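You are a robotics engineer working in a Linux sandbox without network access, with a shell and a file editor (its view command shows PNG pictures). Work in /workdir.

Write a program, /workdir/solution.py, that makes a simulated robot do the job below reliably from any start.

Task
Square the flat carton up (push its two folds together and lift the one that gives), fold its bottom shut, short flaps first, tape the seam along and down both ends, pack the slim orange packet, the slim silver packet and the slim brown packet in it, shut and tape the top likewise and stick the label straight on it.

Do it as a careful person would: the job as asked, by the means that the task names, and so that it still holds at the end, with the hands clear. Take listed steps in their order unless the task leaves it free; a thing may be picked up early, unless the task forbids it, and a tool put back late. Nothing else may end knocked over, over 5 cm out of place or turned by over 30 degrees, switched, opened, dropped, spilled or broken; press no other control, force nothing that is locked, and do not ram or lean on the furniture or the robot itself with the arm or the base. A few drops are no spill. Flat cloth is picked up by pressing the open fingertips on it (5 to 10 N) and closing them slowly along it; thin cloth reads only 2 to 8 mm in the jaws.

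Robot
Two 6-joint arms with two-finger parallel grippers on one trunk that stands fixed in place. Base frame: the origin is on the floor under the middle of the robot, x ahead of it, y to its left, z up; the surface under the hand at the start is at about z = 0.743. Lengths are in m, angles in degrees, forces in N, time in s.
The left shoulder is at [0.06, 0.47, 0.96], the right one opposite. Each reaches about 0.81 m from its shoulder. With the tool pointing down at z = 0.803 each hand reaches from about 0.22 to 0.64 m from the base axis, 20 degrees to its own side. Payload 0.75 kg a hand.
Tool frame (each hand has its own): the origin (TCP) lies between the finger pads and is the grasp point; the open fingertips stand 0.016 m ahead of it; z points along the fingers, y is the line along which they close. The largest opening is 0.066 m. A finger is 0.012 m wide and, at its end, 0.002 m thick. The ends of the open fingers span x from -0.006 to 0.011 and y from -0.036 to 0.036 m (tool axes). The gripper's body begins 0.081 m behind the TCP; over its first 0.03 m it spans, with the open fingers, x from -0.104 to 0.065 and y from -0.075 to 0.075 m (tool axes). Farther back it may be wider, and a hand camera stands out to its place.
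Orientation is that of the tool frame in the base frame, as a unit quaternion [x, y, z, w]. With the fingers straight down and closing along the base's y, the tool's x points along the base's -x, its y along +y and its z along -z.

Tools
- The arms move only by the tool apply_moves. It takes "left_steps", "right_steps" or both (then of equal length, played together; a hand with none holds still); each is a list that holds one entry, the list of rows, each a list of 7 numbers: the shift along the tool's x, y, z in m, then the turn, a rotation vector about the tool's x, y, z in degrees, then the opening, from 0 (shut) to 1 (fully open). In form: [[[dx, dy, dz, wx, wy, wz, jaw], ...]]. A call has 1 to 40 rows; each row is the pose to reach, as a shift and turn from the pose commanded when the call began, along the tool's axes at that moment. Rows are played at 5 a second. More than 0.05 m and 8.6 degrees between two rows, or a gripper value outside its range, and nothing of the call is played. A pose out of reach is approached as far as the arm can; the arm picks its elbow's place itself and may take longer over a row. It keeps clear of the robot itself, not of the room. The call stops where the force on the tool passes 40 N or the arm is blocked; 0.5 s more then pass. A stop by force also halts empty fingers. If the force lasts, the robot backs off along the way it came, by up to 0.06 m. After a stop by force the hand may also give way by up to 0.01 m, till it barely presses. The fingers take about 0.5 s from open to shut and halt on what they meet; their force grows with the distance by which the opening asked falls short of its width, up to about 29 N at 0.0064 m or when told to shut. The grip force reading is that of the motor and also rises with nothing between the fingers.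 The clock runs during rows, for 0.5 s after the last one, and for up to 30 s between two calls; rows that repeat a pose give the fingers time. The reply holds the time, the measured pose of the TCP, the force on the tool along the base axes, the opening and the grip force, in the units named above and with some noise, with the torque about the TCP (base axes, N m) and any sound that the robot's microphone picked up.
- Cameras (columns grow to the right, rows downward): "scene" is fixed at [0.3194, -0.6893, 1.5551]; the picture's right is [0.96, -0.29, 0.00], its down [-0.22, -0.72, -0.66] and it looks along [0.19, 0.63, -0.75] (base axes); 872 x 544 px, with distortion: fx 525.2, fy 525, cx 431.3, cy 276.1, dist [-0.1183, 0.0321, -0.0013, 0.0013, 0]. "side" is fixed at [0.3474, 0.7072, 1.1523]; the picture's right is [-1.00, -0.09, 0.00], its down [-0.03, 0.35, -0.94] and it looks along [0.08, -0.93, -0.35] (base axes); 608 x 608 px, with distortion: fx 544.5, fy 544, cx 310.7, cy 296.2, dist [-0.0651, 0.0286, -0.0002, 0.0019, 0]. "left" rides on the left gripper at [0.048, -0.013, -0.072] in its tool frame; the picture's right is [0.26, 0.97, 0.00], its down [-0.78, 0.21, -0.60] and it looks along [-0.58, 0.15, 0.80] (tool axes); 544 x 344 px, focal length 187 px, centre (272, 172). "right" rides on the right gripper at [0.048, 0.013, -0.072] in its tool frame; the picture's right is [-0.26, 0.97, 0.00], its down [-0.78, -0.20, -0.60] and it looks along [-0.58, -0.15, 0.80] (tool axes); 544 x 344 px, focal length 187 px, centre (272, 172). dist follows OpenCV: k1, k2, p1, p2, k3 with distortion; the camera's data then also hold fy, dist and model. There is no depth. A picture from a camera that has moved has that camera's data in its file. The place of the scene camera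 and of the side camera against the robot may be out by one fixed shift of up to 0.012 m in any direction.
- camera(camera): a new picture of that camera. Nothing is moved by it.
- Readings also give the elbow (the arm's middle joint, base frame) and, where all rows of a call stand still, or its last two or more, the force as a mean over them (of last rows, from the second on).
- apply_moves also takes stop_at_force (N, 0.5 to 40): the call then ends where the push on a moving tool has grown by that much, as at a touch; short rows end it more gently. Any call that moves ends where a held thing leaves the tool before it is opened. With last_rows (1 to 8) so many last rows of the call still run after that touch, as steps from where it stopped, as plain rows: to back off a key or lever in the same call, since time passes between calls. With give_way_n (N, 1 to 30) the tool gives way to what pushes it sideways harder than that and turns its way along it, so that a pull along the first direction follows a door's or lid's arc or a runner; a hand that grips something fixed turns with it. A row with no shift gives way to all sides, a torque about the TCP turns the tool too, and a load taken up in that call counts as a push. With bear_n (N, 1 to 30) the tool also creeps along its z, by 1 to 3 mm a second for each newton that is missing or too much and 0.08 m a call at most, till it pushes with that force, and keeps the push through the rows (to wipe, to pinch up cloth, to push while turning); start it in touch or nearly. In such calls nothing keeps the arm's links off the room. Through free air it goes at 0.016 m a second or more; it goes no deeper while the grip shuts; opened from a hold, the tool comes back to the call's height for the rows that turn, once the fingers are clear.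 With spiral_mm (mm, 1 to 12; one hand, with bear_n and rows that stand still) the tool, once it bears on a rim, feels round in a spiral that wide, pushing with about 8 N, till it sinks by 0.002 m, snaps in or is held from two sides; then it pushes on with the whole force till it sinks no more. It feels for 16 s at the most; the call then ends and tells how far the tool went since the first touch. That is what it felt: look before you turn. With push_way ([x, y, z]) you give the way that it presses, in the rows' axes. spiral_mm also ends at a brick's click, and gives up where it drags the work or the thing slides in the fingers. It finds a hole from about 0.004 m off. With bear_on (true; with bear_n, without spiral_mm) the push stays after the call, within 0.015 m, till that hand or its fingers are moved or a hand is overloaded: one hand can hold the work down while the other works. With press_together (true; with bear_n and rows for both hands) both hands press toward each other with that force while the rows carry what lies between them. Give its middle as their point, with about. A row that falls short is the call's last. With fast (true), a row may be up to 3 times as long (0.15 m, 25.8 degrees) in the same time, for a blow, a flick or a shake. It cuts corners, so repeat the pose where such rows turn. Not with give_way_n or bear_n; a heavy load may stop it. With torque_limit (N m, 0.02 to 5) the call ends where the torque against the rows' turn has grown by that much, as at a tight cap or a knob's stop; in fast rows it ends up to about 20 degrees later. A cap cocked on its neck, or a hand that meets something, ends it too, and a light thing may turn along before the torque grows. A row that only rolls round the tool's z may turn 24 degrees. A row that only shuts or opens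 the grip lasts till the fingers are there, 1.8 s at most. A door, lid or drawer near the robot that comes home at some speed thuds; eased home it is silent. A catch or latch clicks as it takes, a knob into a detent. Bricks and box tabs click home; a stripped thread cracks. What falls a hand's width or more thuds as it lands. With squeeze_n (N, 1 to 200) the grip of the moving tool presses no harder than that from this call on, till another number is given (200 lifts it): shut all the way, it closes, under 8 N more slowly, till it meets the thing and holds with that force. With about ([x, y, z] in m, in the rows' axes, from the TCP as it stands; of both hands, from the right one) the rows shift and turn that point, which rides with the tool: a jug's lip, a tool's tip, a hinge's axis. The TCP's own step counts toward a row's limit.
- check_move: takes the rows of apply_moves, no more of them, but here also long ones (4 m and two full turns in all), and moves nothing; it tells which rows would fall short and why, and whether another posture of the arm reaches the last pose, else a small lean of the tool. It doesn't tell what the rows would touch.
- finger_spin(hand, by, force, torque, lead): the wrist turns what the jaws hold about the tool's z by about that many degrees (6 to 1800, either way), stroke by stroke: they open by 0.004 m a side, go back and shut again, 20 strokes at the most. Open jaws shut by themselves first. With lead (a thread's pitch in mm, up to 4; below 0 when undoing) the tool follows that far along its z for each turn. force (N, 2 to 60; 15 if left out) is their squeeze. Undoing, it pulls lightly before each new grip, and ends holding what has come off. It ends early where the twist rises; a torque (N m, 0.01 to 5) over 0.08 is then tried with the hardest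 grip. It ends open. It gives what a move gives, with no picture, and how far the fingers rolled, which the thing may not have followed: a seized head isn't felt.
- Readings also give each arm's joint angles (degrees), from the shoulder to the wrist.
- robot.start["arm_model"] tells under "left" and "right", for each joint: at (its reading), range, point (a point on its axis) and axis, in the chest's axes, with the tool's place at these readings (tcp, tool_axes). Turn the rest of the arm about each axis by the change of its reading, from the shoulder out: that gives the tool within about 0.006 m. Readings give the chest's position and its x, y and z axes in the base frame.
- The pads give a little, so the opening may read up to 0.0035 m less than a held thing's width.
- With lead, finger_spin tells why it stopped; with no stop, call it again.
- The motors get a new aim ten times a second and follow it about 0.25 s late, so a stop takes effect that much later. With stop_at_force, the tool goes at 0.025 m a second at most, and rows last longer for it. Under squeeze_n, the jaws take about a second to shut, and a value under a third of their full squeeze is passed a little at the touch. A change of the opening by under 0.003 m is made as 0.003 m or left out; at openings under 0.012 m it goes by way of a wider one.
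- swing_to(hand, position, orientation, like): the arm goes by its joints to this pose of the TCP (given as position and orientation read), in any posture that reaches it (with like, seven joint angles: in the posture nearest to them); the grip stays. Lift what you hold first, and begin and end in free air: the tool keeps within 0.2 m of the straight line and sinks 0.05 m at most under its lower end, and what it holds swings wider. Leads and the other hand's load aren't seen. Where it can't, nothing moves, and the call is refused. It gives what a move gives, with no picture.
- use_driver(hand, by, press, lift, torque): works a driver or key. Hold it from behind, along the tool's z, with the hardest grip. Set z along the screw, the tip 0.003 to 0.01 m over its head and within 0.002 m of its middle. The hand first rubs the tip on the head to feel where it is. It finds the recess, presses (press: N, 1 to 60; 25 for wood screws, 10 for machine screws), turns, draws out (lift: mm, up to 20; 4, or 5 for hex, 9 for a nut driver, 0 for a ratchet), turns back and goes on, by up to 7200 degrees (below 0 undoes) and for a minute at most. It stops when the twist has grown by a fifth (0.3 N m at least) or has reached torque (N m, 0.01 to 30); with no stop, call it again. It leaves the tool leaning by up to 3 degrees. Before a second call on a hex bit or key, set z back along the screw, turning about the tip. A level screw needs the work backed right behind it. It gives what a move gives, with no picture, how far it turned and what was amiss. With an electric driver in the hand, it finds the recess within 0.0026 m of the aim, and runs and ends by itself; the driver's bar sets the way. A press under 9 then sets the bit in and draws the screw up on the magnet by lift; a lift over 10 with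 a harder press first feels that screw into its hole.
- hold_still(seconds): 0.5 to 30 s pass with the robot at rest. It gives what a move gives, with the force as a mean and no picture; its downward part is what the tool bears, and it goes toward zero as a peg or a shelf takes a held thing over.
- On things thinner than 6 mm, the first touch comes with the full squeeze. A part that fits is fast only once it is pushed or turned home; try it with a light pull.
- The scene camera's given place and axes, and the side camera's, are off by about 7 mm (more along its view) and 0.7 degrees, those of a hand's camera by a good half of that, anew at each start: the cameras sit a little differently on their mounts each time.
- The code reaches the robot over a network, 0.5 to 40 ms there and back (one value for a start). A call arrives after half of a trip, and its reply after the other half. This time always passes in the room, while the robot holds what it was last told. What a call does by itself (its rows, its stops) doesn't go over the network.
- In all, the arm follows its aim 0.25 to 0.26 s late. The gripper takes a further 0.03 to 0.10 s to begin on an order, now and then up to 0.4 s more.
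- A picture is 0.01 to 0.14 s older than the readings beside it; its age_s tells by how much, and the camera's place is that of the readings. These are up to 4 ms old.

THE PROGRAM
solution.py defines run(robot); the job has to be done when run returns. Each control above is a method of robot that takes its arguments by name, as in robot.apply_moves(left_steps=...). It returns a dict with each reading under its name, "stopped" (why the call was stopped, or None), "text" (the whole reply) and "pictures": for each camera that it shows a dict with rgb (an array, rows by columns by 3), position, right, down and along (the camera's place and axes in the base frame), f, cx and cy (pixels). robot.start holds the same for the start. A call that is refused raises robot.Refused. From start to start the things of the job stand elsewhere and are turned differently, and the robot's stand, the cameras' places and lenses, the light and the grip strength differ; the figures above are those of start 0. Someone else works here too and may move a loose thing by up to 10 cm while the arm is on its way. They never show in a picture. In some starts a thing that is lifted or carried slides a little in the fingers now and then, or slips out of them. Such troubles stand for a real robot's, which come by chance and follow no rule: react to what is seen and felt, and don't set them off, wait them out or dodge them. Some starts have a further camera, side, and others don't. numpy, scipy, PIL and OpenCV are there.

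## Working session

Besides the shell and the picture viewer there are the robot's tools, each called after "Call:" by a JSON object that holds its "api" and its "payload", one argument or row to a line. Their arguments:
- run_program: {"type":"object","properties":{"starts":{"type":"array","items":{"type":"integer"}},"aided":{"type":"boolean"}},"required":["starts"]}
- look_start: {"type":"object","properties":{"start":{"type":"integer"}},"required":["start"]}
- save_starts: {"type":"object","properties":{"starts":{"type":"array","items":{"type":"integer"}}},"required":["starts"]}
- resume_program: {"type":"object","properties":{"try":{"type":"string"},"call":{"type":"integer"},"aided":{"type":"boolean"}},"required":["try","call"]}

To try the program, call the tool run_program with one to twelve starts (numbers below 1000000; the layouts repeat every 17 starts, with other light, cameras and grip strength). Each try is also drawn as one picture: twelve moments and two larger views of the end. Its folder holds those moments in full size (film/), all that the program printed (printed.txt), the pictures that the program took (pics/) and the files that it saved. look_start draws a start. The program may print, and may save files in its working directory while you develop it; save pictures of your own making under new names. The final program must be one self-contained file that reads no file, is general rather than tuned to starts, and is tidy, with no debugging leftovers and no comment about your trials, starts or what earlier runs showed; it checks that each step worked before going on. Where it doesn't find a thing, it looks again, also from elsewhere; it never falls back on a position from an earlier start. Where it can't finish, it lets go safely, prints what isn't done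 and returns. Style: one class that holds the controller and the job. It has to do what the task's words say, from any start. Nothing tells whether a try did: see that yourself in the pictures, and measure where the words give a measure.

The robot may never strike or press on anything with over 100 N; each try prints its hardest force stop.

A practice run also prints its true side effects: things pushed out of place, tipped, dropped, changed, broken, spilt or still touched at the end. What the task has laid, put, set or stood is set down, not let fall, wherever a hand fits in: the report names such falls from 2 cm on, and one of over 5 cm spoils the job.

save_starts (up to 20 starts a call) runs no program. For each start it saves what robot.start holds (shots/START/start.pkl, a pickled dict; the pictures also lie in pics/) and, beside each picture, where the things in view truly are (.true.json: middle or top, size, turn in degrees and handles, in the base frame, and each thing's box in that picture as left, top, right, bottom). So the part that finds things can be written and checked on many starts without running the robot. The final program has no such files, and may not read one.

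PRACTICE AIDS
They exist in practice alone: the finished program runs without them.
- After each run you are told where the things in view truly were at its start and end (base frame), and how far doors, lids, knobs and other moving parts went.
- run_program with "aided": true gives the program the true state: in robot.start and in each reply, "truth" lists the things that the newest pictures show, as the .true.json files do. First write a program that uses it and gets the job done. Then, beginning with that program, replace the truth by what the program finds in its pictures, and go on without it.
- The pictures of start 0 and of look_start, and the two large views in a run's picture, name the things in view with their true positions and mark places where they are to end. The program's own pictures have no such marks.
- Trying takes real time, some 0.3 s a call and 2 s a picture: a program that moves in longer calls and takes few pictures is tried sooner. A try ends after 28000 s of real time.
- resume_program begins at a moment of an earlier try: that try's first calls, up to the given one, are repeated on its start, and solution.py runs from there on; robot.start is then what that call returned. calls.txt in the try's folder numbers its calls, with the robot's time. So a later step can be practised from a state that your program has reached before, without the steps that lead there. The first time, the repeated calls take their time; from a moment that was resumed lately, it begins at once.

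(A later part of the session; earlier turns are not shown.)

```bash
cd /workdir/dev; sed -n 1313,1600p sol.py
```

```text
    # ------------------------------------------------------------ the packets

    def find_packet(self, colour, views, reach, yaws):
        """Find a packet on the table, within reach of where it is thought to be; gives how far off that was."""
        feeder, half = self.obstacles["feeder"]
        self.overlook(at(feeder, block(*zip(-half, half))), views, colour)
        known = self.packet
        self.packet, score = self.pinpoint([(PACKET, colour)], known, views, reach, yaws)
        self.require(score * np.sqrt(len(views)) > 0.33, f"the {colour} packet isn't in sight")
        return gap(known, self.packet)[0]

    def pack(self, colour, side, option):
        """Take a packet by its sides and lay it lengthwise in the box, a little to one side of the middle."""
        off_centre, spin, lean = option["left"]
        held = turn(Z, spin) @ shift(-off_centre)

        def grasp(frame, up, lean=lean):
            return tip_at(frame, (0, 0, 0.008 + up), aim((sin(lean), 0, -cos(lean)), -X))

        self.jaw["left"] = 1.0
        self.obstacles["box"] = (self.box, np.array([HALF_LENGTH, HALF_WIDTH, RIM]) + 0.015)
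        self.travel(left=grasp(self.packet @ held, 0.2))
        self.move(left=grasp(self.packet @ held @ shift(-0.04), 0.1, 8))
        self.require(self.room or self.find_packet(colour, self.look("left"), 0.1, range(-16, 17, 8)) < 0.025,
                     f"the {colour} packet was moved")
        packet = self.packet @ held
        self.move(left=grasp(packet, 0.025))
        self.settle("left")
        self.move(speed=0.025, wary=True, left=grasp(packet, 0))
        self.grip("left", 0, 9)
        self.require(0.04 < self.width("left") < 0.06, f"the fingers missed the {colour} packet")
        self.lift("left", grasp(packet, 0.1), shift(min(0.0, 0.45 - packet[0, 3])) @ grasp(packet, 0.21))
        self.travel(speed=0.12, left=grasp(self.floor() @ shift(-0.1, 0.2), 0.245))
        del self.obstacles["box"]
        self.move(left=grasp(self.floor() @ shift(-0.065), 0.24))
        self.find_box()
        bed = self.floor()
        self.move(left=[grasp(bed @ shift(-0.03), 0.18), grasp(bed @ shift(-0.013), 0.13)])
        self.move(speed=0.025, wary=True, left=[grasp(bed, 0.09), grasp(bed @ shift(y=0.005 * side), 0.035)])
        self.settle("left")
        self.move(speed=0.025, left=grasp(bed @ shift(y=0.005 * side), 0.009))
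        self.require(self.width("left") > 0.04, f"the {colour} packet slipped from the fingers")
        self.grip("left", 0.058)
        self.move(left=[grasp(bed, 0.09), grasp(bed @ shift(-0.05), 0.2)])

    def rake(self, lean):
        """Draw a packet toward the robot with the open fingers, clear of the label feeder."""
        packet = self.packet @ turn(Z, 90)
        packet = packet @ turn(Z, 180 * (packet[0, 0] < 0))

        def tool(x, z):
            return tip_at(packet, (x, 0, z), aim((sin(lean["left"]), 0, -cos(lean["left"])), X))

        self.jaw["left"] = 1.0
        self.travel(left=tool(-0.02, 0.13))
        self.move(speed=0.06, left=[tool(0.03, 0.04), tool(0.042, 0.025), tool(0.042, 0.006), tool(-0.035, 0.006)])
        self.move(left=[tool(-0.025, 0.03), tool(-0.04, 0.13)])

    def sweep(self, way, grip):
        """Slide the box sideways and back, to push off a packet that lies too near it for the hand."""
        self.lead_by_flap([self.box, *self.to_spot(self.box @ shift(y=way))], self.find_box, grip)

    def floor(self):
        return self.box @ shift(z=0.0075 - TAPED)

    def find_packed(self, colour):
        """Look into the box; gives whether the packet is in it."""
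        self.view_box()
        views = self.look_from("right", at(self.box, (-0.01, -0.02, 0.17)), self.floor()[:3, 3])
        self.packet, score = self.pinpoint([(PACKET, "orange")], self.floor(), views, 0.066, range(-90, 90, 9))
        if colour != "orange":
            shade = "pale" if colour == "silver" else colour
            self.overlook(at(self.packet, PACKET), views, shade)
            self.packet, score = self.pinpoint([(PACKET, shade)], self.floor(), views, 0.066, range(-90, 90, 9))
        return score > 0.38

    def shove(self, side, spin):
        """Push the packet in the middle of the box squarely against a long wall, to make room for the next."""
        along, across, _ = at(inverse(self.box), self.packet[:3, 3])
        behind = np.clip(side * across - 0.032, -0.07, 0)

        def tool(x, y, z=0.012):
            tip, body = (along + x, side * y, z), np.array([0.022 * cos(spin["right"]), 0, z + 0.115])
            return tip_at(self.floor(), tip, aim(tip - body, cos(spin["right"]) * X))

        self.jaw["right"] = 0.0
        self.travel(right=tool(0, behind, 0.22))
        self.move(right=tool(0, behind, 0.04))
        self.settle("right")
        self.move(speed=0.05, right=[tool(0, behind), tool(0, 0.018), tool(0, -0.005)])
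        for x, depth in ((0.04, 0.024), (-0.04, 0.03), (0.04, 0.03)):
            self.move(speed=0.06, right=[tool(x, y) for y in (-0.005, depth, depth, -0.005)])
        self.move(right=[tool(0, 0, 0.04), tool(0, 0, 0.22)])

    # ------------------------------------------------------------ the label

    def find_label(self, views, reach):
        """Find the label on its feeder, within reach of where it is thought to be; gives how far off that was."""
        known = self.label
        frame, score = self.pinpoint([(LABEL, "white")], pose(known[:3, 3]), views, reach, range(-60, 61, 8))
        self.require(score > 0.3, "the label isn't in sight")
        self.label = frame
        self.obstacles["feeder"] = (frame @ shift(0.015, 0, -LABEL_HEIGHT / 2), np.array([0.072, 0.06, 0.04]))
        return gap(known, frame)[0]

    def is_labelled(self):
        """Step back and see whether the label lies straight on the box."""
        self.view_box()
        label, score = self.pinpoint([(LABEL, "pale")], self.box @ LABEL_PLACE, self.look(*HANDS, "scene"), 0.04,
                                     range(-30, 31, 6))
        return score > 0.3 and gap(label, self.box)[1] < 8

    def dab(self, frame, x, y):
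        """Press the shut right fingertips on a point."""
        def tool(z):
            return tip_at(frame, (x, y, z), turn(X, 25) @ aim(-Z, -Y))

        self.push["right"] = 0 * Z
        self.move(right=[shift(z=0.02) @ self.goal("right")] * 2)
        self.travel(right=tool(0.03))
        self.move(speed=0.06, right=tool(0))
        self.press(right=-5 * Z)

    def stick_label(self, grip):
        """Peel the label off the feeder by its free end, lay it lengthwise on a top flap and press it down.

        A grip is the hand's angle to the label's length, and its tilt.
        """
        (skew, tilt), place = grip["left"], self.box @ LABEL_PLACE

        def pinch(frame, x, z, more=0):
            return tip_at(frame, (x, 0, z), turn(Y, tilt + more) @ turn(Z, skew) @ aim(X, -Y))

        self.jaw = {"left": 0.45, "right": 0.0}
        self.travel(left=pinch(self.label, -0.09, 0.07, 15))
        self.require(self.room or self.find_label(self.look("left", "scene"), 0.1) < 0.015, "the label was moved")
        self.move(left=pinch(self.label, -0.075, 0))
        self.move(speed=0.05, left=pinch(self.label, -0.04, 0))
        self.grip("left", 0)
        self.move(speed=0.05, left=[pinch(self.label, -0.04, z, -5) for z in (0.015, 0.14)])
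        self.travel(left=pinch(place, -0.027, 0.1, -5))
        self.move(speed=0.05, left=[pinch(place, *stage) for stage in
                                    ((-0.027, 0.048, -5), (-0.032, 0.035, -4), (-0.037, 0.02, -2), (-0.04, 0.006, 2))])
        self.dab(place, 0.03, 0)
        self.jaw["left"] = 0.2
        self.move(left=[pinch(place, -0.04, 0.012, 2)] * 2)
        self.move(speed=0.05, left=pinch(place, -0.09, 0.015, 2))
        self.move(left=pinch(place, -0.17, 0.07, 10))
        for x, y in ((0, 0), (-0.025, 0), (-0.047, 0.024), (-0.047, -0.024), (0.047, -0.024), (0.047, 0.024)):
            self.dab(place, x, y)

    # ------------------------------------------------------------ the job

    def get_bearings(self):
        self.survey()
        self.gun_ready = pose((0.45, -0.47, self.table + GUN_HEIGHT), turn(Z, 55))
        self.label = shift(0.55, 0.25, self.table + LABEL_HEIGHT)

    def find_feeder(self):
        self.find_label(self.view_table("left"), 0.26)

    def open_carton(self):
        if self.tries and self.check_lying() > 15:
            return
        self.require(abs(at(inverse(self.flat), self.spot[:3, 3])[1]) < RIM + 0.03,
                     "no part of the table is known to be within reach of both arms")
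        if min(self.rehearse(step, LEANS)[1] for step in (self.clear_fold, self.open_up, self.square_up)) < 0.1:
            self.perform(self.centre_flat, (10, 20, 30, 40))
            self.check_lying()
        self.perform(self.clear_fold, LEANS)
        self.perform(self.open_up, LEANS)
        self.require(self.check_lying() > 15, "the carton stays flat")

    def square_carton(self):
        if self.tries:
            self.open_carton()
        self.perform(self.square_up, LEANS)
        self.require(self.check_lying() > 78, "the carton isn't square")

    def stand_carton(self):
        if not (self.tries and self.stands()):
            self.perform(self.stand_up, FLAP_GRIPS)
            self.require(self.stands(), "the carton doesn't stand")

    def seal(self):
        """Shut the upper flaps, short ones first, and tape the seam."""
        if self.tries and not self.flaps_up and self.is_taped():
            return
        self.bring_gun(self.gun_ready)
        self.ready_box()
        if self.tries and self.flaps_up == 4:
            self.spread_long_flaps()
            self.ready_box()
        if self.flaps_up:
            self.perform(self.fold_short_flaps, (0, 5, 10, -5, 15))
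            self.ready_box()
        self.perform(self.fold_long_flaps, (0, 10, -10, 20))
        self.view_box(["right"])
        self.take_gun()
        self.perform(self.tape_seam, (12, 16, 20, 24))
        self.set_down("right")
        self.press(left=0 * Z)
        self.require(self.is_taped(), "the tape has a gap")

    def return_gun(self):
        self.rise(0.3)
        self.bring_gun(self.gun_home)

    def right_box(self):
        if self.bottom_up():
            self.perform(self.turn_over, TURNING_GRIPS)
            self.require(not self.bottom_up(), "the box is still upside down")
        self.spot = pose((self.spot[0, 3], -0.078, self.table), turn(Z, -25))

    def pack_packet(self, colour, side):
        if self.tries and self.find_packed(colour):
            return
        for may_clear in (True, True, True, False):
            self.ready_box()
            self.packet = shift(0.42, 0.22, self.table)
            self.find_packet(colour, self.view_table("left"), 0.26, range(-90, 90, 9))
            room = self.rehearse(self.pack, PACKET_GRIPS, colour, side)[1] if may_clear else 1
            across = at(inverse(self.box), self.packet[:3, 3])[1]
            if room < 0 and across < 0.18:
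                self.perform(self.sweep, FLAP_GRIPS, min(0.2 - across, 0.09))
            elif room <= 0.5 and gap(self.packet, self.label)[0] < 0.18 or room < -0.2 and self.packet[0, 3] > 0.4:
                self.perform(self.rake, (25, 35, 15))
            else:
                break
        self.perform(self.pack, PACKET_GRIPS, colour, side)
        self.require(self.find_packed(colour), f"the {colour} packet isn't in the box")

    def make_room(self, colour, side):
        self.require(not self.tries or self.find_packed(colour), f"the {colour} packet isn't in sight")
        self.perform(self.shove, (0, 180), side)
        self.require(self.find_packed(colour) and side * at(inverse(self.box), self.packet[:3, 3])[1] > 0.048,
                     f"the {colour} packet doesn't lie along the wall")

    def label_box(self):
        if not self.is_labelled():
            self.find_feeder()
            self.perform(self.stick_label, LABEL_GRIPS)
            self.require(self.is_labelled(), "the label isn't straight on the box")

    def steps(self):
        return [("find the carton", self.get_bearings), ("find the label", self.find_feeder),
                ("open the carton", self.open_carton), ("square it up", self.square_carton),
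                ("stand it up", self.stand_carton), ("shut and tape the bottom", self.seal),
                ("put the tape gun back", self.return_gun), ("turn the box over", self.right_box),
                ("pack the orange packet", self.pack_packet, "orange", 1),
                ("push it aside", self.make_room, "orange", 1),
                ("pack the silver packet", self.pack_packet, "silver", -1),
                ("push it aside", self.make_room, "silver", -1),
                ("pack the brown packet", self.pack_packet, "brown", 0),
                ("shut and tape the top", self.seal), ("put the tape gun back", self.return_gun),
                ("stick the label on", self.label_box)]

    def succeeds(self, name, step, *arguments):
        try:
            step(*arguments)
        except (RuntimeError, self.robot.Refused) as trouble:
            self.trouble = str(trouble)
            print(f"Couldn't {name}: {trouble}")
            return False
        return True

    def achieve(self, *step):
        """Try a step, and again after each mishap; gives whether it was done in the end."""
        self.trouble = ""
        for self.tries in range(8):
            if self.succeeds(*step):
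                return True
            any(self.succeeds("draw back", self.recover) for _ in range(3))
        return False

    def work(self):
        steps = self.steps()
        while steps and self.achieve(*steps[0]):
            steps.pop(0)
        print("Not done: " + "; ".join(step[0] for step in steps) if steps else "The parcel is finished.")


def run(robot):
    CartonPacker(robot).work()
```

```bash
cd /workdir/dev; cp sol.py /workdir/solution.py; cp sol.py sol_096.py
```

```text
(no output)
```

Call:
{"api": "run_program", "payload": {
  "starts": [92,95,96,97,98,100,101,102,103,104,105,106]
}}

```text
start 92: the program ran to its end; ended at 1258 s after 754 calls; force stops 0; side effects: none; picture: runs/096_start92/film.png
truly, at the start (base frame, m): slim orange packet middle [0.319, 0.3, 0.758], turned 94.0 degrees; flat carton inside top [0.428, 0.011, 0.835], turned -101.0 degrees; slim silver packet middle [0.412, 0.266, 0.758], turned 89.0 degrees; slim brown packet middle [0.499, 0.234, 0.758], turned -87.0 degrees; label middle [0.61, 0.215, 0.822], turned -107.0 degrees; flat carton front bottom flap middle [0.38, 0.02, 0.748], turned to 0.0 degrees (shut 90.0, open 0.0); flat carton left bottom flap middle [0.39, 0.054, 0.755], turned to 0.0 degrees (shut 90.0, open 0.0); flat carton left wall middle [0.479, 0.037, 0.755], turned to 2.0 degrees (shut 90.0, open 0.0); flat carton back bottom flap middle [0.347, -0.146, 0.758], turned to 0.0 degrees (shut 90.0, open 0.0); flat carton back wall middle [0.439, -0.164, 0.758], turned to 178.0 degrees (shut 90.0, open 0.0); flat carton right bottom flap middle [0.344, -0.181, 0.751], turned to -0.0 degrees (shut 90.0, open 0.0); flat carton right wall middle [0.432, -0.199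, 0.751], turned to 2.0 degrees (shut 90.0, open 0.0); flat carton left top flap middle [0.567, 0.019, 0.755], turned to 0.0 degrees (shut 90.0, open 0.0); flat carton front top flap middle [0.564, -0.016, 0.748], turned to 0.0 degrees (shut 90.0, open 0.0); flat carton back top flap middle [0.531, -0.183, 0.758], turned to 0.0 degrees (shut 90.0, open 0.0); flat carton right top flap middle [0.52, -0.216, 0.751], turned to -0.0 degrees (shut 90.0, open 0.0)
truly, at the end (base frame, m): flat carton middle [0.461, -0.008, 0.799], turned -25.0 degrees; slim orange packet middle [0.452, -0.034, 0.765], turned 155.0 degrees; flat carton inside top [0.425, -0.086, 0.754], turned -25.0 degrees; slim silver packet middle [0.402, -0.14, 0.765], turned 155.0 degrees; slim brown packet middle [0.452, -0.099, 0.765], turned -25.0 degrees; label middle [0.384, -0.113, 0.852], turned -114.0 degrees; flat carton back wall middle [0.389, -0.166, 0.799], turned to 90.4 degrees (shut 90.0, open 0.0); flat carton back top flap middle [0.408, -0.127, 0.85], turned to 90.2 degrees (shut 90.0, open 0.0); flat carton left top flap middle [0.354, -0.054, 0.846], turned to 90.0 degrees (shut 90.0, open 0.0); flat carton front top flap middle [0.443, -0.047, 0.85], turned to 90.2 degrees (shut 90.0, open 0.0); flat carton left wall middle [0.315, -0.036, 0.799], turned to 89.6 degrees (shut 90.0, open 0.0); red tape gun middle [0.532, -0.416, 0.776], turned 15.0 degrees; flat carton right top flap middle [0.497, -0.12, 0.846], turned to 90.0 degrees (shut 90.0, open 0.0); flat carton left bottom flap middle [0.354, -0.054, 0.752], turned to 89.7 degrees (shut 90.0, open 0.0); flat carton back bottom flap middle [0.408, -0.127, 0.748], turned to 90.0 degrees (shut 90.0, open 0.0); flat carton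 right wall middle [0.536, -0.138, 0.799], turned to 89.6 degrees (shut 90.0, open 0.0)
truly, parts that move: flat carton front bottom flap turns from 90 (shut) to 0 (open) degrees: 0 at the start, 0 to 90.5 on the way, 90.3 at the end; flat carton left bottom flap turns from 90 (shut) to 0 (open) degrees: 0 at the start, 0 to 155.6 on the way, 89.7 at the end; flat carton left wall turns from 90 (shut) to 0 (open) degrees: 2 at the start, 2 to 135 on the way, 89.6 at the end; flat carton back bottom flap turns from 90 (shut) to 0 (open) degrees: 0 at the start, 0 to 90.4 on the way, 90 at the end; flat carton back wall turns from 90 (shut) to 0 (open) degrees: 178 at the start, 45 to 178 on the way, 90.4 at the end; flat carton right bottom flap turns from 90 (shut) to 0 (open) degrees: -0 at the start, -0 to 149.3 on the way, 89.7 at the end; flat carton right wall turns from 90 (shut) to 0 (open) degrees: 2 at the start, 2 to 135 on the way, 89.6 at the end; flat carton left top flap turns from 90 (shut) to 0 (open) degrees: 0 at the start, 0 to 148 on the way, 90 at the end
The parcel is finished.

start 95: the program ran to its end; ended at 595 s after 345 calls; force stops 0; side effects: none; picture: runs/096_start95/film.png
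truly, at the start (base frame, m): flat carton middle [0.363, -0.004, 0.735], turned -82.0 degrees; slim orange packet middle [0.249, 0.307, 0.745], turned 91.0 degrees; flat carton inside top [0.319, -0.01, 0.822], turned -82.0 degrees; slim silver packet middle [0.355, 0.239, 0.745], turned -92.0 degrees; slim brown packet middle [0.442, 0.243, 0.745], turned -85.0 degrees; label middle [0.538, 0.274, 0.809], turned -69.0 degrees; flat carton left bottom flap middle [0.269, 0.018, 0.742], turned to 0.0 degrees (shut 90.0, open 0.0); flat carton front bottom flap middle [0.27, -0.017, 0.735], turned to 0.0 degrees (shut 90.0, open 0.0); flat carton left wall middle [0.358, 0.031, 0.742], turned to 2.0 degrees (shut 90.0, open 0.0); label feeder middle [0.563, 0.283, 0.771], turned -69.0 degrees; flat carton back bottom flap middle [0.294, -0.186, 0.745], turned to 0.0 degrees (shut 90.0, open 0.0); flat carton left top flap middle [0.447, 0.043, 0.742], turned to 0.0 degrees (shut 90.0, open 0.0); flat carton back wall middle [0.387, -0.172, 0.745], turned to 178.0 degrees (shut 90.0, open 0.0); flat carton front top flap middle [0.456, 0.009, 0.735], turned to 0.0 degrees (shut 90.0, open 0.0); flat carton right bottom flap middle [0.303, -0.22, 0.738], turned to -0.0 degrees (shut 90.0, open 0.0); flat carton right wall middle [0.392, -0.207, 0.738], turned to 2.0 degrees (shut 90.0, open 0.0)
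truly, at the end (base frame, m): flat carton middle [0.353, -0.011, 0.735], turned -78.0 degrees; slim orange packet middle [0.249, 0.307, 0.745], turned 91.0 degrees; flat carton inside top [0.309, -0.02, 0.822], turned -78.0 degrees; slim silver packet middle [0.355, 0.239, 0.745], turned -92.0 degrees; slim brown packet middle [0.442, 0.243, 0.745], turned -85.0 degrees; label middle [0.538, 0.274, 0.809], turned -69.0 degrees; flat carton back bottom flap middle [0.297, -0.195, 0.763], turned to 0.6 degrees (shut 90.0, open 0.0); flat carton back wall middle [0.389, -0.175, 0.764], turned to 171.7 degrees (shut 90.0, open 0.0); flat carton right bottom flap middle [0.309, -0.23, 0.747], turned to -0.3 degrees (shut 90.0, open 0.0); flat carton right wall middle [0.397, -0.21, 0.748], turned to 8.3 degrees (shut 90.0, open 0.0); flat carton back top flap middle [0.481, -0.155, 0.764], turned to 0.0 degrees (shut 90.0, open 0.0); flat carton right top flap middle [0.485, -0.191, 0.747], turned to -0.3 degrees (shut 90.0, open 0.0); red tape gun middle [0.448, -0.409, 0.763], turned 2.0 degrees; label feeder middle [0.563, 0.283, 0.771], turned -69.0 degrees; flat carton left top flap middle [0.433, 0.044, 0.752], turned to 0.0 degrees (shut 90.0, open 0.0); flat carton left wall middle [0.345, 0.025, 0.752], turned to 8.3 degrees (shut 90.0, open 0.0)
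truly, parts that move: flat carton left bottom flap turns from 90 (shut) to 0 (open) degrees: 0 at the start, -0.4 to 0 on the way, -0.3 at the end; flat carton front bottom flap turns from 90 (shut) to 0 (open) degrees: 0 at the start, 0 to 2.1 on the way, 0.6 at the end; flat carton left wall turns from 90 (shut) to 0 (open) degrees: 2 at the start, 2 to 37.2 on the way, 8.3 at the end; flat carton back bottom flap turns from 90 (shut) to 0 (open) degrees: 0 at the start, 0 to 0.7 on the way, 0.6 at the end; flat carton left top flap turns from 90 (shut) to 0 (open) degrees: 0 at the start, 0 to 0 on the way, 0 at the end; flat carton back wall turns from 90 (shut) to 0 (open) degrees: 178 at the start, 142.8 to 178 on the way, 171.7 at the end; flat carton front top flap turns from 90 (shut) to 0 (open) degrees: 0 at the start, 0 to 0.2 on the way, 0 at the end; flat carton right bottom flap turns from 90 (shut) to 0 (open) degrees: -0 at the start, -0.3 to -0 on the way, -0.3 at the end
Couldn't open the carton: the carton stays flat
Couldn't open the carton: the carton stays flat
Couldn't open the carton: the carton stays flat
Couldn't open the carton: the carton stays flat
Couldn't open the carton: the carton stays flat
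Couldn't open the carton: the carton stays flat
Couldn't open the carton: the carton stays flat
Couldn't open the carton: the carton stays flat
Not done: open the carton; square it up; stand it up; shut and tape the bottom; put the tape gun back; turn the box over; pack the orange packet; push it aside; pack the silver packet; push it aside; pack the brown packet; shut and tape the top; put the tape gun back; stick the label on

start 96: the program ran to its end; ended at 1232 s after 746 calls; force stops 0; side effects: none; picture: runs/096_start96/film.png
truly, at the start (base frame, m): flat carton middle [0.399, -0.061, 0.749], turned -88.0 degrees; slim orange packet middle [0.342, 0.23, 0.758], turned 66.0 degrees; flat carton inside top [0.354, -0.063, 0.835], turned -88.0 degrees; slim silver packet middle [0.445, 0.169, 0.758], turned -99.0 degrees; slim brown packet middle [0.531, 0.174, 0.758], turned -94.0 degrees; label middle [0.645, 0.224, 0.822], turned -106.0 degrees; flat carton left bottom flap middle [0.308, -0.03, 0.755], turned to 0.0 degrees (shut 90.0, open 0.0); flat carton front bottom flap middle [0.305, -0.065, 0.749], turned to 0.0 degrees (shut 90.0, open 0.0); flat carton left wall middle [0.398, -0.026, 0.755], turned to 2.0 degrees (shut 90.0, open 0.0); flat carton back bottom flap middle [0.312, -0.235, 0.758], turned to 0.0 degrees (shut 90.0, open 0.0); flat carton left top flap middle [0.487, -0.023, 0.755], turned to 0.0 degrees (shut 90.0, open 0.0); flat carton back wall middle [0.405, -0.231, 0.758], turned to 178.0 degrees (shut 90.0, open 0.0); flat carton front top flap middle [0.493, -0.058, 0.749], turned to 0.0 degrees (shut 90.0, open 0.0); flat carton right bottom flap middle [0.317, -0.27, 0.752], turned to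 -0.0 degrees (shut 90.0, open 0.0); flat carton right wall middle [0.407, -0.266, 0.752], turned to 2.0 degrees (shut 90.0, open 0.0); flat carton back top flap middle [0.499, -0.227, 0.758], turned to 0.0 degrees (shut 90.0, open 0.0)
truly, at the end (base frame, m): flat carton middle [0.441, -0.005, 0.799], turned -25.0 degrees; slim orange packet middle [0.433, -0.033, 0.765], turned -25.0 degrees; flat carton inside top [0.405, -0.084, 0.755], turned -25.0 degrees; slim silver packet middle [0.375, -0.134, 0.765], turned -25.0 degrees; slim brown packet middle [0.409, -0.086, 0.765], turned -25.0 degrees; label middle [0.365, -0.109, 0.852], turned -115.0 degrees; flat carton back top flap middle [0.386, -0.124, 0.85], turned to 90.2 degrees (shut 90.0, open 0.0); flat carton back wall middle [0.368, -0.163, 0.799], turned to 90.3 degrees (shut 90.0, open 0.0); flat carton front top flap middle [0.423, -0.044, 0.85], turned to 90.2 degrees (shut 90.0, open 0.0); flat carton left top flap middle [0.333, -0.051, 0.846], turned to 89.9 degrees (shut 90.0, open 0.0); red tape gun middle [0.485, -0.443, 0.776], turned 23.0 degrees; flat carton left wall middle [0.294, -0.032, 0.799], turned to 89.7 degrees (shut 90.0, open 0.0); flat carton right top flap middle [0.476, -0.117, 0.846], turned to 89.9 degrees (shut 90.0, open 0.0); flat carton right wall middle [0.515, -0.136, 0.799], turned to 89.7 degrees (shut 90.0, open 0.0); flat carton back bottom flap middle [0.386, -0.124, 0.749], turned to 90.0 degrees (shut 90.0, open 0.0); flat carton left bottom flap middle [0.333, -0.051, 0.752], turned to 89.7 degrees (shut 90.0, open 0.0)
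truly, parts that move: flat carton left bottom flap turns from 90 (shut) to 0 (open) degrees: 0 at the start, 0 to 155.5 on the way, 89.7 at the end; flat carton front bottom flap turns from 90 (shut) to 0 (open) degrees: 0 at the start, 0 to 90.5 on the way, 90 at the end; flat carton left wall turns from 90 (shut) to 0 (open) degrees: 2 at the start, 2 to 135 on the way, 89.7 at the end; flat carton back bottom flap turns from 90 (shut) to 0 (open) degrees: 0 at the start, -0.2 to 90.5 on the way, 90 at the end; flat carton left top flap turns from 90 (shut) to 0 (open) degrees: 0 at the start, 0 to 142.6 on the way, 89.9 at the end; flat carton back wall turns from 90 (shut) to 0 (open) degrees: 178 at the start, 45 to 178 on the way, 90.3 at the end; flat carton front top flap turns from 90 (shut) to 0 (open) degrees: 0 at the start, -0.2 to 90.3 on the way, 90.2 at the end; flat carton right bottom flap turns from 90 (shut) to 0 (open) degrees: -0 at the start, -0 to 149.4 on the way, 89.9 at the end
The parcel is finished.

start 97: the program ran to its end; ended at 1402 s after 872 calls; force stops 0; side effects: none; picture: runs/096_start97/film.png
truly, at the start (base frame, m): flat carton middle [0.34, 0.001, 0.736], turned -61.0 degrees; slim orange packet middle [0.266, 0.249, 0.746], turned -81.0 degrees; flat carton inside top [0.301, -0.021, 0.823], turned -61.0 degrees; slim silver packet middle [0.345, 0.26, 0.746], turned -82.0 degrees; slim brown packet middle [0.44, 0.254, 0.746], turned -91.0 degrees; label middle [0.539, 0.266, 0.81], turned -93.0 degrees; flat carton left wall middle [0.323, 0.032, 0.743], turned to 2.0 degrees (shut 90.0, open 0.0); flat carton left top flap middle [0.401, 0.076, 0.743], turned to 0.0 degrees (shut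 90.0, open 0.0); flat carton left bottom flap middle [0.244, -0.012, 0.743], turned to 0.0 degrees (shut 90.0, open 0.0); flat carton front top flap middle [0.422, 0.047, 0.736], turned to 0.0 degrees (shut 90.0, open 0.0); flat carton front bottom flap middle [0.258, -0.045, 0.736], turned to 0.0 degrees (shut 90.0, open 0.0); flat carton back wall middle [0.423, -0.147, 0.746], turned to 178.0 degrees (shut 90.0, open 0.0); flat carton back top flap middle [0.505, -0.101, 0.746], turned to 0.0 degrees (shut 90.0, open 0.0); flat carton back bottom flap middle [0.341, -0.193, 0.746], turned to 0.0 degrees (shut 90.0, open 0.0); flat carton right wall middle [0.44, -0.178, 0.739], turned to 2.0 degrees (shut 90.0, open 0.0); flat carton right top flap middle [0.518, -0.134, 0.739], turned to -0.0 degrees (shut 90.0, open 0.0)
truly, at the end (base frame, m): flat carton middle [0.443, -0.004, 0.787], turned -24.0 degrees; slim orange packet middle [0.442, -0.035, 0.753], turned 156.0 degrees; flat carton inside top [0.407, -0.083, 0.742], turned -24.0 degrees; slim silver packet middle [0.389, -0.139, 0.753], turned -24.0 degrees; slim brown packet middle [0.444, -0.099, 0.753], turned 157.0 degrees; label middle [0.373, -0.108, 0.84], turned -113.0 degrees; flat carton back top flap middle [0.392, -0.124, 0.838], turned to 90.2 degrees (shut 90.0, open 0.0); flat carton back wall middle [0.374, -0.163, 0.787], turned to 90.9 degrees (shut 90.0, open 0.0); flat carton front top flap middle [0.425, -0.043, 0.838], turned to 90.2 degrees (shut 90.0, open 0.0); flat carton left top flap middle [0.337, -0.051, 0.833], turned to 90.7 degrees (shut 90.0, open 0.0); flat carton left wall middle [0.297, -0.034, 0.787], turned to 89.1 degrees (shut 90.0, open 0.0); flat carton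 right top flap middle [0.48, -0.116, 0.834], turned to 90.0 degrees (shut 90.0, open 0.0); label feeder middle [0.565, 0.265, 0.772], turned -93.0 degrees; flat carton right wall middle [0.519, -0.134, 0.787], turned to 89.1 degrees (shut 90.0, open 0.0); flat carton back bottom flap middle [0.392, -0.124, 0.736], turned to 90.0 degrees (shut 90.0, open 0.0); flat carton left bottom flap middle [0.337, -0.051, 0.74], turned to 89.7 degrees (shut 90.0, open 0.0)
truly, parts that move: flat carton left wall turns from 90 (shut) to 0 (open) degrees: 2 at the start, 2 to 135 on the way, 89.1 at the end; flat carton left top flap turns from 90 (shut) to 0 (open) degrees: 0 at the start, 0 to 149.6 on the way, 90.7 at the end; flat carton left bottom flap turns from 90 (shut) to 0 (open) degrees: 0 at the start, 0 to 151.3 on the way, 89.7 at the end; flat carton front top flap turns from 90 (shut) to 0 (open) degrees: 0 at the start, 0 to 90.3 on the way, 90.2 at the end; flat carton front bottom flap turns from 90 (shut) to 0 (open) degrees: 0 at the start, 0 to 90.4 on the way, 90 at the end; flat carton back wall turns from 90 (shut) to 0 (open) degrees: 178 at the start, 45 to 178 on the way, 90.9 at the end; flat carton back top flap turns from 90 (shut) to 0 (open) degrees: 0 at the start, 0 to 90.3 on the way, 90.2 at the end; flat carton back bottom flap turns from 90 (shut) to 0 (open) degrees: 0 at the start, -1.3 to 90.3 on the way, 90 at the end
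Couldn't shut and tape the top: the tape has a gap
The parcel is finished.

start 98: the program ran to its end; ended at 1224 s after 751 calls; force stops 0; side effects: none; picture: runs/096_start98/film.png
truly, at the start (base frame, m): flat carton middle [0.467, -0.079, 0.744], turned -74.0 degrees; slim orange packet middle [0.31, 0.198, 0.754], turned -93.0 degrees; flat carton inside top [0.424, -0.091, 0.831], turned -74.0 degrees; slim silver packet middle [0.403, 0.145, 0.754], turned -92.0 degrees; slim brown packet middle [0.494, 0.213, 0.754], turned -88.0 degrees; label middle [0.63, 0.18, 0.818], turned -56.0 degrees; flat carton left bottom flap middle [0.371, -0.069, 0.751], turned to 0.0 degrees (shut 90.0, open 0.0); flat carton front bottom flap middle [0.377, -0.104, 0.744], turned to 0.0 degrees (shut 90.0, open 0.0); flat carton left wall middle [0.458, -0.045, 0.751], turned to 2.0 degrees (shut 90.0, open 0.0); label feeder middle [0.651, 0.194, 0.78], turned -56.0 degrees; flat carton back bottom flap middle [0.422, -0.268, 0.754], turned to 0.0 degrees (shut 90.0, open 0.0); flat carton left top flap middle [0.544, -0.021, 0.751], turned to 0.0 degrees (shut 90.0, open 0.0); flat carton back wall middle [0.512, -0.243, 0.754], turned to 178.0 degrees (shut 90.0, open 0.0); flat carton front top flap middle [0.557, -0.054, 0.744], turned to 0.0 degrees (shut 90.0, open 0.0); flat carton right bottom flap middle [0.435, -0.301, 0.747], turned to -0.0 degrees (shut 90.0, open 0.0); flat carton right wall middle [0.522, -0.277, 0.747], turned to 2.0 degrees (shut 90.0, open 0.0)
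truly, at the end (base frame, m): flat carton middle [0.453, -0.009, 0.795], turned -28.0 degrees; slim orange packet middle [0.432, -0.03, 0.761], turned -27.0 degrees; flat carton inside top [0.412, -0.085, 0.75], turned -28.0 degrees; slim silver packet middle [0.382, -0.134, 0.761], turned -27.0 degrees; slim brown packet middle [0.418, -0.089, 0.761], turned -26.0 degrees; label middle [0.374, -0.111, 0.847], turned -117.0 degrees; flat carton back wall middle [0.375, -0.164, 0.795], turned to 91.3 degrees (shut 90.0, open 0.0); flat carton back top flap middle [0.395, -0.126, 0.845], turned to 90.2 degrees (shut 90.0, open 0.0); flat carton left top flap middle [0.345, -0.049, 0.842], turned to 90.0 degrees (shut 90.0, open 0.0); flat carton front top flap middle [0.433, -0.047, 0.845], turned to 90.2 degrees (shut 90.0, open 0.0); flat carton left wall middle [0.306, -0.029, 0.795], turned to 88.7 degrees (shut 90.0, open 0.0); flat carton right top flap middle [0.483, -0.124, 0.842], turned to 90.0 degrees (shut 90.0, open 0.0); red tape gun middle [0.53, -0.476, 0.771], turned 16.0 degrees; flat carton right wall middle [0.522, -0.143, 0.795], turned to 88.7 degrees (shut 90.0, open 0.0); flat carton back bottom flap middle [0.395, -0.126, 0.744], turned to 90.0 degrees (shut 90.0, open 0.0); flat carton left bottom flap middle [0.345, -0.049, 0.748], turned to 89.7 degrees (shut 90.0, open 0.0)
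truly, parts that move: flat carton left bottom flap turns from 90 (shut) to 0 (open) degrees: 0 at the start, 0 to 149.1 on the way, 89.7 at the end; flat carton front bottom flap turns from 90 (shut) to 0 (open) degrees: 0 at the start, -1.5 to 90.3 on the way, 90 at the end; flat carton left wall turns from 90 (shut) to 0 (open) degrees: 2 at the start, 2 to 135 on the way, 88.7 at the end; flat carton back bottom flap turns from 90 (shut) to 0 (open) degrees: 0 at the start, -1.8 to 90.3 on the way, 90 at the end; flat carton left top flap turns from 90 (shut) to 0 (open) degrees: 0 at the start, 0 to 142.5 on the way, 90 at the end; flat carton back wall turns from 90 (shut) to 0 (open) degrees: 178 at the start, 45 to 178 on the way, 91.3 at the end; flat carton front top flap turns from 90 (shut) to 0 (open) degrees: 0 at the start, -1 to 90.3 on the way, 90.2 at the end; flat carton right bottom flap turns from 90 (shut) to 0 (open) degrees: -0 at the start, -0 to 149.5 on the way, 89.7 at the end
The parcel is finished.

start 100: the program ran to its end; ended at 1272 s after 743 calls; force stops 0; side effects: none; picture: runs/096_start100/film.png
truly, at the start (base frame, m): flat carton middle [0.436, -0.034, 0.736], turned -89.0 degrees; slim orange packet middle [0.339, 0.336, 0.745], turned 85.0 degrees; flat carton inside top [0.392, -0.034, 0.822], turned -89.0 degrees; slim silver packet middle [0.407, 0.245, 0.745], turned -99.0 degrees; slim brown packet middle [0.504, 0.266, 0.745], turned -106.0 degrees; label middle [0.631, 0.202, 0.809], turned -108.0 degrees; flat carton left bottom flap middle [0.346, 0.0, 0.743], turned to 0.0 degrees (shut 90.0, open 0.0); flat carton front bottom flap middle [0.343, -0.035, 0.736], turned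 to 0.0 degrees (shut 90.0, open 0.0); label feeder middle [0.656, 0.194, 0.771], turned -108.0 degrees; flat carton left wall middle [0.436, 0.001, 0.743], turned to 2.0 degrees (shut 90.0, open 0.0); flat carton back bottom flap middle [0.345, -0.205, 0.745], turned to 0.0 degrees (shut 90.0, open 0.0); flat carton right bottom flap middle [0.349, -0.24, 0.739], turned to -0.0 degrees (shut 90.0, open 0.0); flat carton back wall middle [0.438, -0.204, 0.745], turned to 178.0 degrees (shut 90.0, open 0.0); flat carton left top flap middle [0.526, 0.002, 0.743], turned to 0.0 degrees (shut 90.0, open 0.0); flat carton front top flap middle [0.53, -0.033, 0.736], turned to 0.0 degrees (shut 90.0, open 0.0); flat carton right wall middle [0.439, -0.239, 0.739], turned to 2.0 degrees (shut 90.0, open 0.0)
truly, at the end (base frame, m): flat carton middle [0.464, 0.001, 0.786], turned -25.0 degrees; slim orange packet middle [0.455, -0.027, 0.753], turned 155.0 degrees; flat carton inside top [0.428, -0.078, 0.742], turned -25.0 degrees; slim silver packet middle [0.399, -0.127, 0.753], turned 156.0 degrees; slim brown packet middle [0.435, -0.082, 0.753], turned -26.0 degrees; label middle [0.393, -0.103, 0.839], turned -114.0 degrees; flat carton back wall middle [0.392, -0.157, 0.786], turned to 90.4 degrees (shut 90.0, open 0.0); red tape gun middle [0.451, -0.437, 0.763], turned 25.0 degrees; flat carton back top flap middle [0.41, -0.118, 0.837], turned to 90.2 degrees (shut 90.0, open 0.0); flat carton left top flap middle [0.357, -0.045, 0.833], turned to 89.9 degrees (shut 90.0, open 0.0); flat carton front top flap middle [0.446, -0.038, 0.837], turned to 90.2 degrees (shut 90.0, open 0.0); flat carton left wall middle [0.317, -0.027, 0.786], turned to 89.6 degrees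 (shut 90.0, open 0.0); flat carton right top flap middle [0.499, -0.111, 0.833], turned to 89.9 degrees (shut 90.0, open 0.0); flat carton back bottom flap middle [0.41, -0.118, 0.736], turned to 90.0 degrees (shut 90.0, open 0.0); flat carton left bottom flap middle [0.357, -0.045, 0.739], turned to 89.7 degrees (shut 90.0, open 0.0); flat carton right wall middle [0.539, -0.129, 0.786], turned to 89.6 degrees (shut 90.0, open 0.0)
truly, parts that move: flat carton left bottom flap turns from 90 (shut) to 0 (open) degrees: 0 at the start, 0 to 152.4 on the way, 89.7 at the end; flat carton front bottom flap turns from 90 (shut) to 0 (open) degrees: 0 at the start, -0.2 to 90.4 on the way, 90 at the end; flat carton left wall turns from 90 (shut) to 0 (open) degrees: 2 at the start, 2 to 135 on the way, 89.6 at the end; flat carton back bottom flap turns from 90 (shut) to 0 (open) degrees: 0 at the start, -1 to 90.4 on the way, 90 at the end; flat carton right bottom flap turns from 90 (shut) to 0 (open) degrees: -0 at the start, -0 to 149.1 on the way, 89.9 at the end; flat carton back wall turns from 90 (shut) to 0 (open) degrees: 178 at the start, 45 to 178 on the way, 90.4 at the end; flat carton left top flap turns from 90 (shut) to 0 (open) degrees: 0 at the start, 0 to 142.7 on the way, 89.9 at the end; flat carton front top flap turns from 90 (shut) to 0 (open) degrees: 0 at the start, -1.2 to 90.3 on the way, 90.2 at the end
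The parcel is finished.

start 101: the program ran to its end; ended at 1221 s after 742 calls; force stops 0; side effects: none; picture: runs/096_start101/film.png
truly, at the start (base frame, m): flat carton middle [0.493, -0.123, 0.735], turned -95.0 degrees; slim orange packet middle [0.395, 0.132, 0.745], turned -93.0 degrees; flat carton inside top [0.448, -0.119, 0.822], turned -95.0 degrees; slim silver packet middle [0.479, 0.124, 0.745], turned -95.0 degrees; slim brown packet middle [0.563, 0.218, 0.745], turned 84.0 degrees; label middle [0.655, 0.124, 0.809], turned -95.0 degrees; flat carton left bottom flap middle [0.406, -0.08, 0.742], turned to 0.0 degrees (shut 90.0, open 0.0); flat carton front bottom flap middle [0.399, -0.114, 0.735], turned to 0.0 degrees (shut 90.0, open 0.0); flat carton left wall middle [0.496, -0.088, 0.742], turned to 2.0 degrees (shut 90.0, open 0.0); flat carton back bottom flap middle [0.384, -0.284, 0.745], turned to 0.0 degrees (shut 90.0, open 0.0); flat carton right bottom flap middle [0.385, -0.319, 0.738], turned to -0.0 degrees (shut 90.0, open 0.0); flat carton back wall middle [0.477, -0.292, 0.745], turned to 178.0 degrees (shut 90.0, open 0.0); flat carton left top flap middle [0.585, -0.096, 0.742], turned to 0.0 degrees (shut 90.0, open 0.0); flat carton right wall middle [0.474, -0.327, 0.738], turned to 2.0 degrees (shut 90.0, open 0.0); flat carton front top flap middle [0.586, -0.131, 0.735], turned to 0.0 degrees (shut 90.0, open 0.0); flat carton back top flap middle [0.571, -0.3, 0.745], turned to 0.0 degrees (shut 90.0, open 0.0)
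truly, at the end (base frame, m): flat carton middle [0.466, -0.012, 0.786], turned -26.0 degrees; slim orange packet middle [0.459, -0.04, 0.752], turned -26.0 degrees; slim silver packet middle [0.405, -0.143, 0.752], turned -25.0 degrees; slim brown packet middle [0.414, -0.082, 0.752], turned 154.0 degrees; label middle [0.389, -0.116, 0.839], turned -116.0 degrees; flat carton back top flap middle [0.408, -0.129, 0.836], turned to 90.2 degrees (shut 90.0, open 0.0); flat carton back wall middle [0.389, -0.167, 0.786], turned to 89.8 degrees (shut 90.0, open 0.0); flat carton left top flap middle [0.357, -0.055, 0.833], turned to 90.0 degrees (shut 90.0, open 0.0); flat carton front top flap middle [0.447, -0.05, 0.836], turned to 90.2 degrees (shut 90.0, open 0.0); flat carton left wall middle [0.318, -0.036, 0.786], turned to 90.2 degrees (shut 90.0, open 0.0); flat carton right top flap middle [0.498, -0.124, 0.833], turned to 90.0 degrees (shut 90.0, open 0.0); red tape gun middle [0.468, -0.549, 0.763], turned 6.0 degrees; flat carton back bottom flap middle [0.408, -0.129, 0.735], turned to 90.0 degrees (shut 90.0, open 0.0); flat carton right wall middle [0.537, -0.143, 0.786], turned to 90.2 degrees (shut 90.0, open 0.0); label feeder middle [0.681, 0.121, 0.771], turned -95.0 degrees
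truly, parts that move: flat carton left bottom flap turns from 90 (shut) to 0 (open) degrees: 0 at the start, 0 to 154.1 on the way, 90 at the end; flat carton front bottom flap turns from 90 (shut) to 0 (open) degrees: 0 at the start, 0 to 90.4 on the way, 90.3 at the end; flat carton left wall turns from 90 (shut) to 0 (open) degrees: 2 at the start, 2 to 135 on the way, 90.2 at the end; flat carton back bottom flap turns from 90 (shut) to 0 (open) degrees: 0 at the start, 0 to 90.5 on the way, 90 at the end; flat carton right bottom flap turns from 90 (shut) to 0 (open) degrees: -0 at the start, -0 to 146.8 on the way, 89.9 at the end; flat carton back wall turns from 90 (shut) to 0 (open) degrees: 178 at the start, 45 to 178 on the way, 89.8 at the end; flat carton left top flap turns from 90 (shut) to 0 (open) degrees: 0 at the start, 0 to 142.7 on the way, 90 at the end; flat carton right wall turns from 90 (shut) to 0 (open) degrees: 2 at the start, 2 to 135 on the way, 90.2 at the end
The parcel is finished.

start 102: the program ran to its end; ended at 1504 s after 910 calls; force stops 0; side effects: none; picture: runs/096_start102/film.png
truly, at the start (base frame, m): flat carton middle [0.492, -0.134, 0.751], turned -95.0 degrees; slim orange packet middle [0.389, 0.081, 0.761], turned -105.0 degrees; flat carton inside top [0.447, -0.13, 0.838], turned -95.0 degrees; slim silver packet middle [0.479, 0.113, 0.761], turned -95.0 degrees; slim brown packet middle [0.563, 0.106, 0.761], turned -97.0 degrees; label middle [0.654, 0.113, 0.824], turned -95.0 degrees; finger loop middle [0.283, 0.704, 0.775], turned -5.0 degrees; drilled rail middle [0.276, 0.63, 0.758], turned -5.0 degrees; flat carton left bottom flap middle [0.405, -0.091, 0.758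], turned to 0.0 degrees (shut 90.0, open 0.0); flat carton front bottom flap middle [0.398, -0.125, 0.751], turned to 0.0 degrees (shut 90.0, open 0.0); flat carton back bottom flap middle [0.383, -0.294, 0.761], turned to 0.0 degrees (shut 90.0, open 0.0); flat carton left wall middle [0.495, -0.099, 0.758], turned to 2.0 degrees (shut 90.0, open 0.0); flat carton right bottom flap middle [0.384, -0.33, 0.754], turned to -0.0 degrees (shut 90.0, open 0.0); flat carton back wall middle [0.476, -0.303, 0.761], turned to 178.0 degrees (shut 90.0, open 0.0); flat carton right wall middle [0.473, -0.338, 0.754], turned to 2.0 degrees (shut 90.0, open 0.0); flat carton left top flap middle [0.584, -0.107, 0.758], turned to 0.0 degrees (shut 90.0, open 0.0)
truly, at the end (base frame, m): flat carton middle [0.446, -0.008, 0.801], turned -24.0 degrees; slim orange packet middle [0.448, -0.042, 0.768], turned -23.0 degrees; flat carton inside top [0.411, -0.087, 0.757], turned -24.0 degrees; slim silver packet middle [0.392, -0.142, 0.768], turned -24.0 degrees; slim brown packet middle [0.419, -0.088, 0.768], turned -22.0 degrees; label middle [0.377, -0.111, 0.854], turned -113.0 degrees; flat carton back wall middle [0.379, -0.168, 0.801], turned to 91.7 degrees (shut 90.0, open 0.0); flat carton back top flap middle [0.397, -0.129, 0.852], turned to 90.2 degrees (shut 90.0, open 0.0); flat carton left top flap middle [0.342, -0.055, 0.848], turned to 90.4 degrees (shut 90.0, open 0.0); flat carton front top flap middle [0.429, -0.048, 0.852], turned to 90.0 degrees (shut 90.0, open 0.0); flat carton left wall middle [0.302, -0.038, 0.801], turned to 88.3 degrees (shut 90.0, open 0.0); flat carton right top flap middle [0.484, -0.122, 0.848], turned to 89.9 degrees (shut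 90.0, open 0.0); flat carton back bottom flap middle [0.397, -0.129, 0.751], turned to 90.0 degrees (shut 90.0, open 0.0); red tape gun middle [0.468, -0.557, 0.778], turned 6.0 degrees; flat carton right wall middle [0.524, -0.138, 0.801], turned to 88.3 degrees (shut 90.0, open 0.0); flat carton left bottom flap middle [0.342, -0.055, 0.755], turned to 89.7 degrees (shut 90.0, open 0.0)
truly, parts that move: flat carton left bottom flap turns from 90 (shut) to 0 (open) degrees: 0 at the start, 0 to 152.6 on the way, 89.7 at the end; flat carton front bottom flap turns from 90 (shut) to 0 (open) degrees: 0 at the start, -1.5 to 90.3 on the way, 90 at the end; flat carton back bottom flap turns from 90 (shut) to 0 (open) degrees: 0 at the start, -1.6 to 90.4 on the way, 90 at the end; flat carton left wall turns from 90 (shut) to 0 (open) degrees: 2 at the start, 2 to 135 on the way, 88.3 at the end; flat carton right bottom flap turns from 90 (shut) to 0 (open) degrees: -0 at the start, -0 to 148.3 on the way, 89.7 at the end; flat carton back wall turns from 90 (shut) to 0 (open) degrees: 178 at the start, 45 to 178 on the way, 91.7 at the end; flat carton right wall turns from 90 (shut) to 0 (open) degrees: 2 at the start, 2 to 135 on the way, 88.3 at the end; flat carton left top flap turns from 90 (shut) to 0 (open) degrees: 0 at the start, 0 to 148.9 on the way, 90.4 at the end
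Couldn't shut and tape the bottom: stopped in row 20 (right hand): the held thing left the tool; the commanded pose is now the measured one
Couldn't pack the orange packet: stopped in row 5 (left hand): the held thing left the tool; the commanded pose is now the measured one
The parcel is finished.

start 103: the program ran to its end; ended at 1264 s after 762 calls; force stops 0; side effects: none; picture: runs/096_start103/film.png
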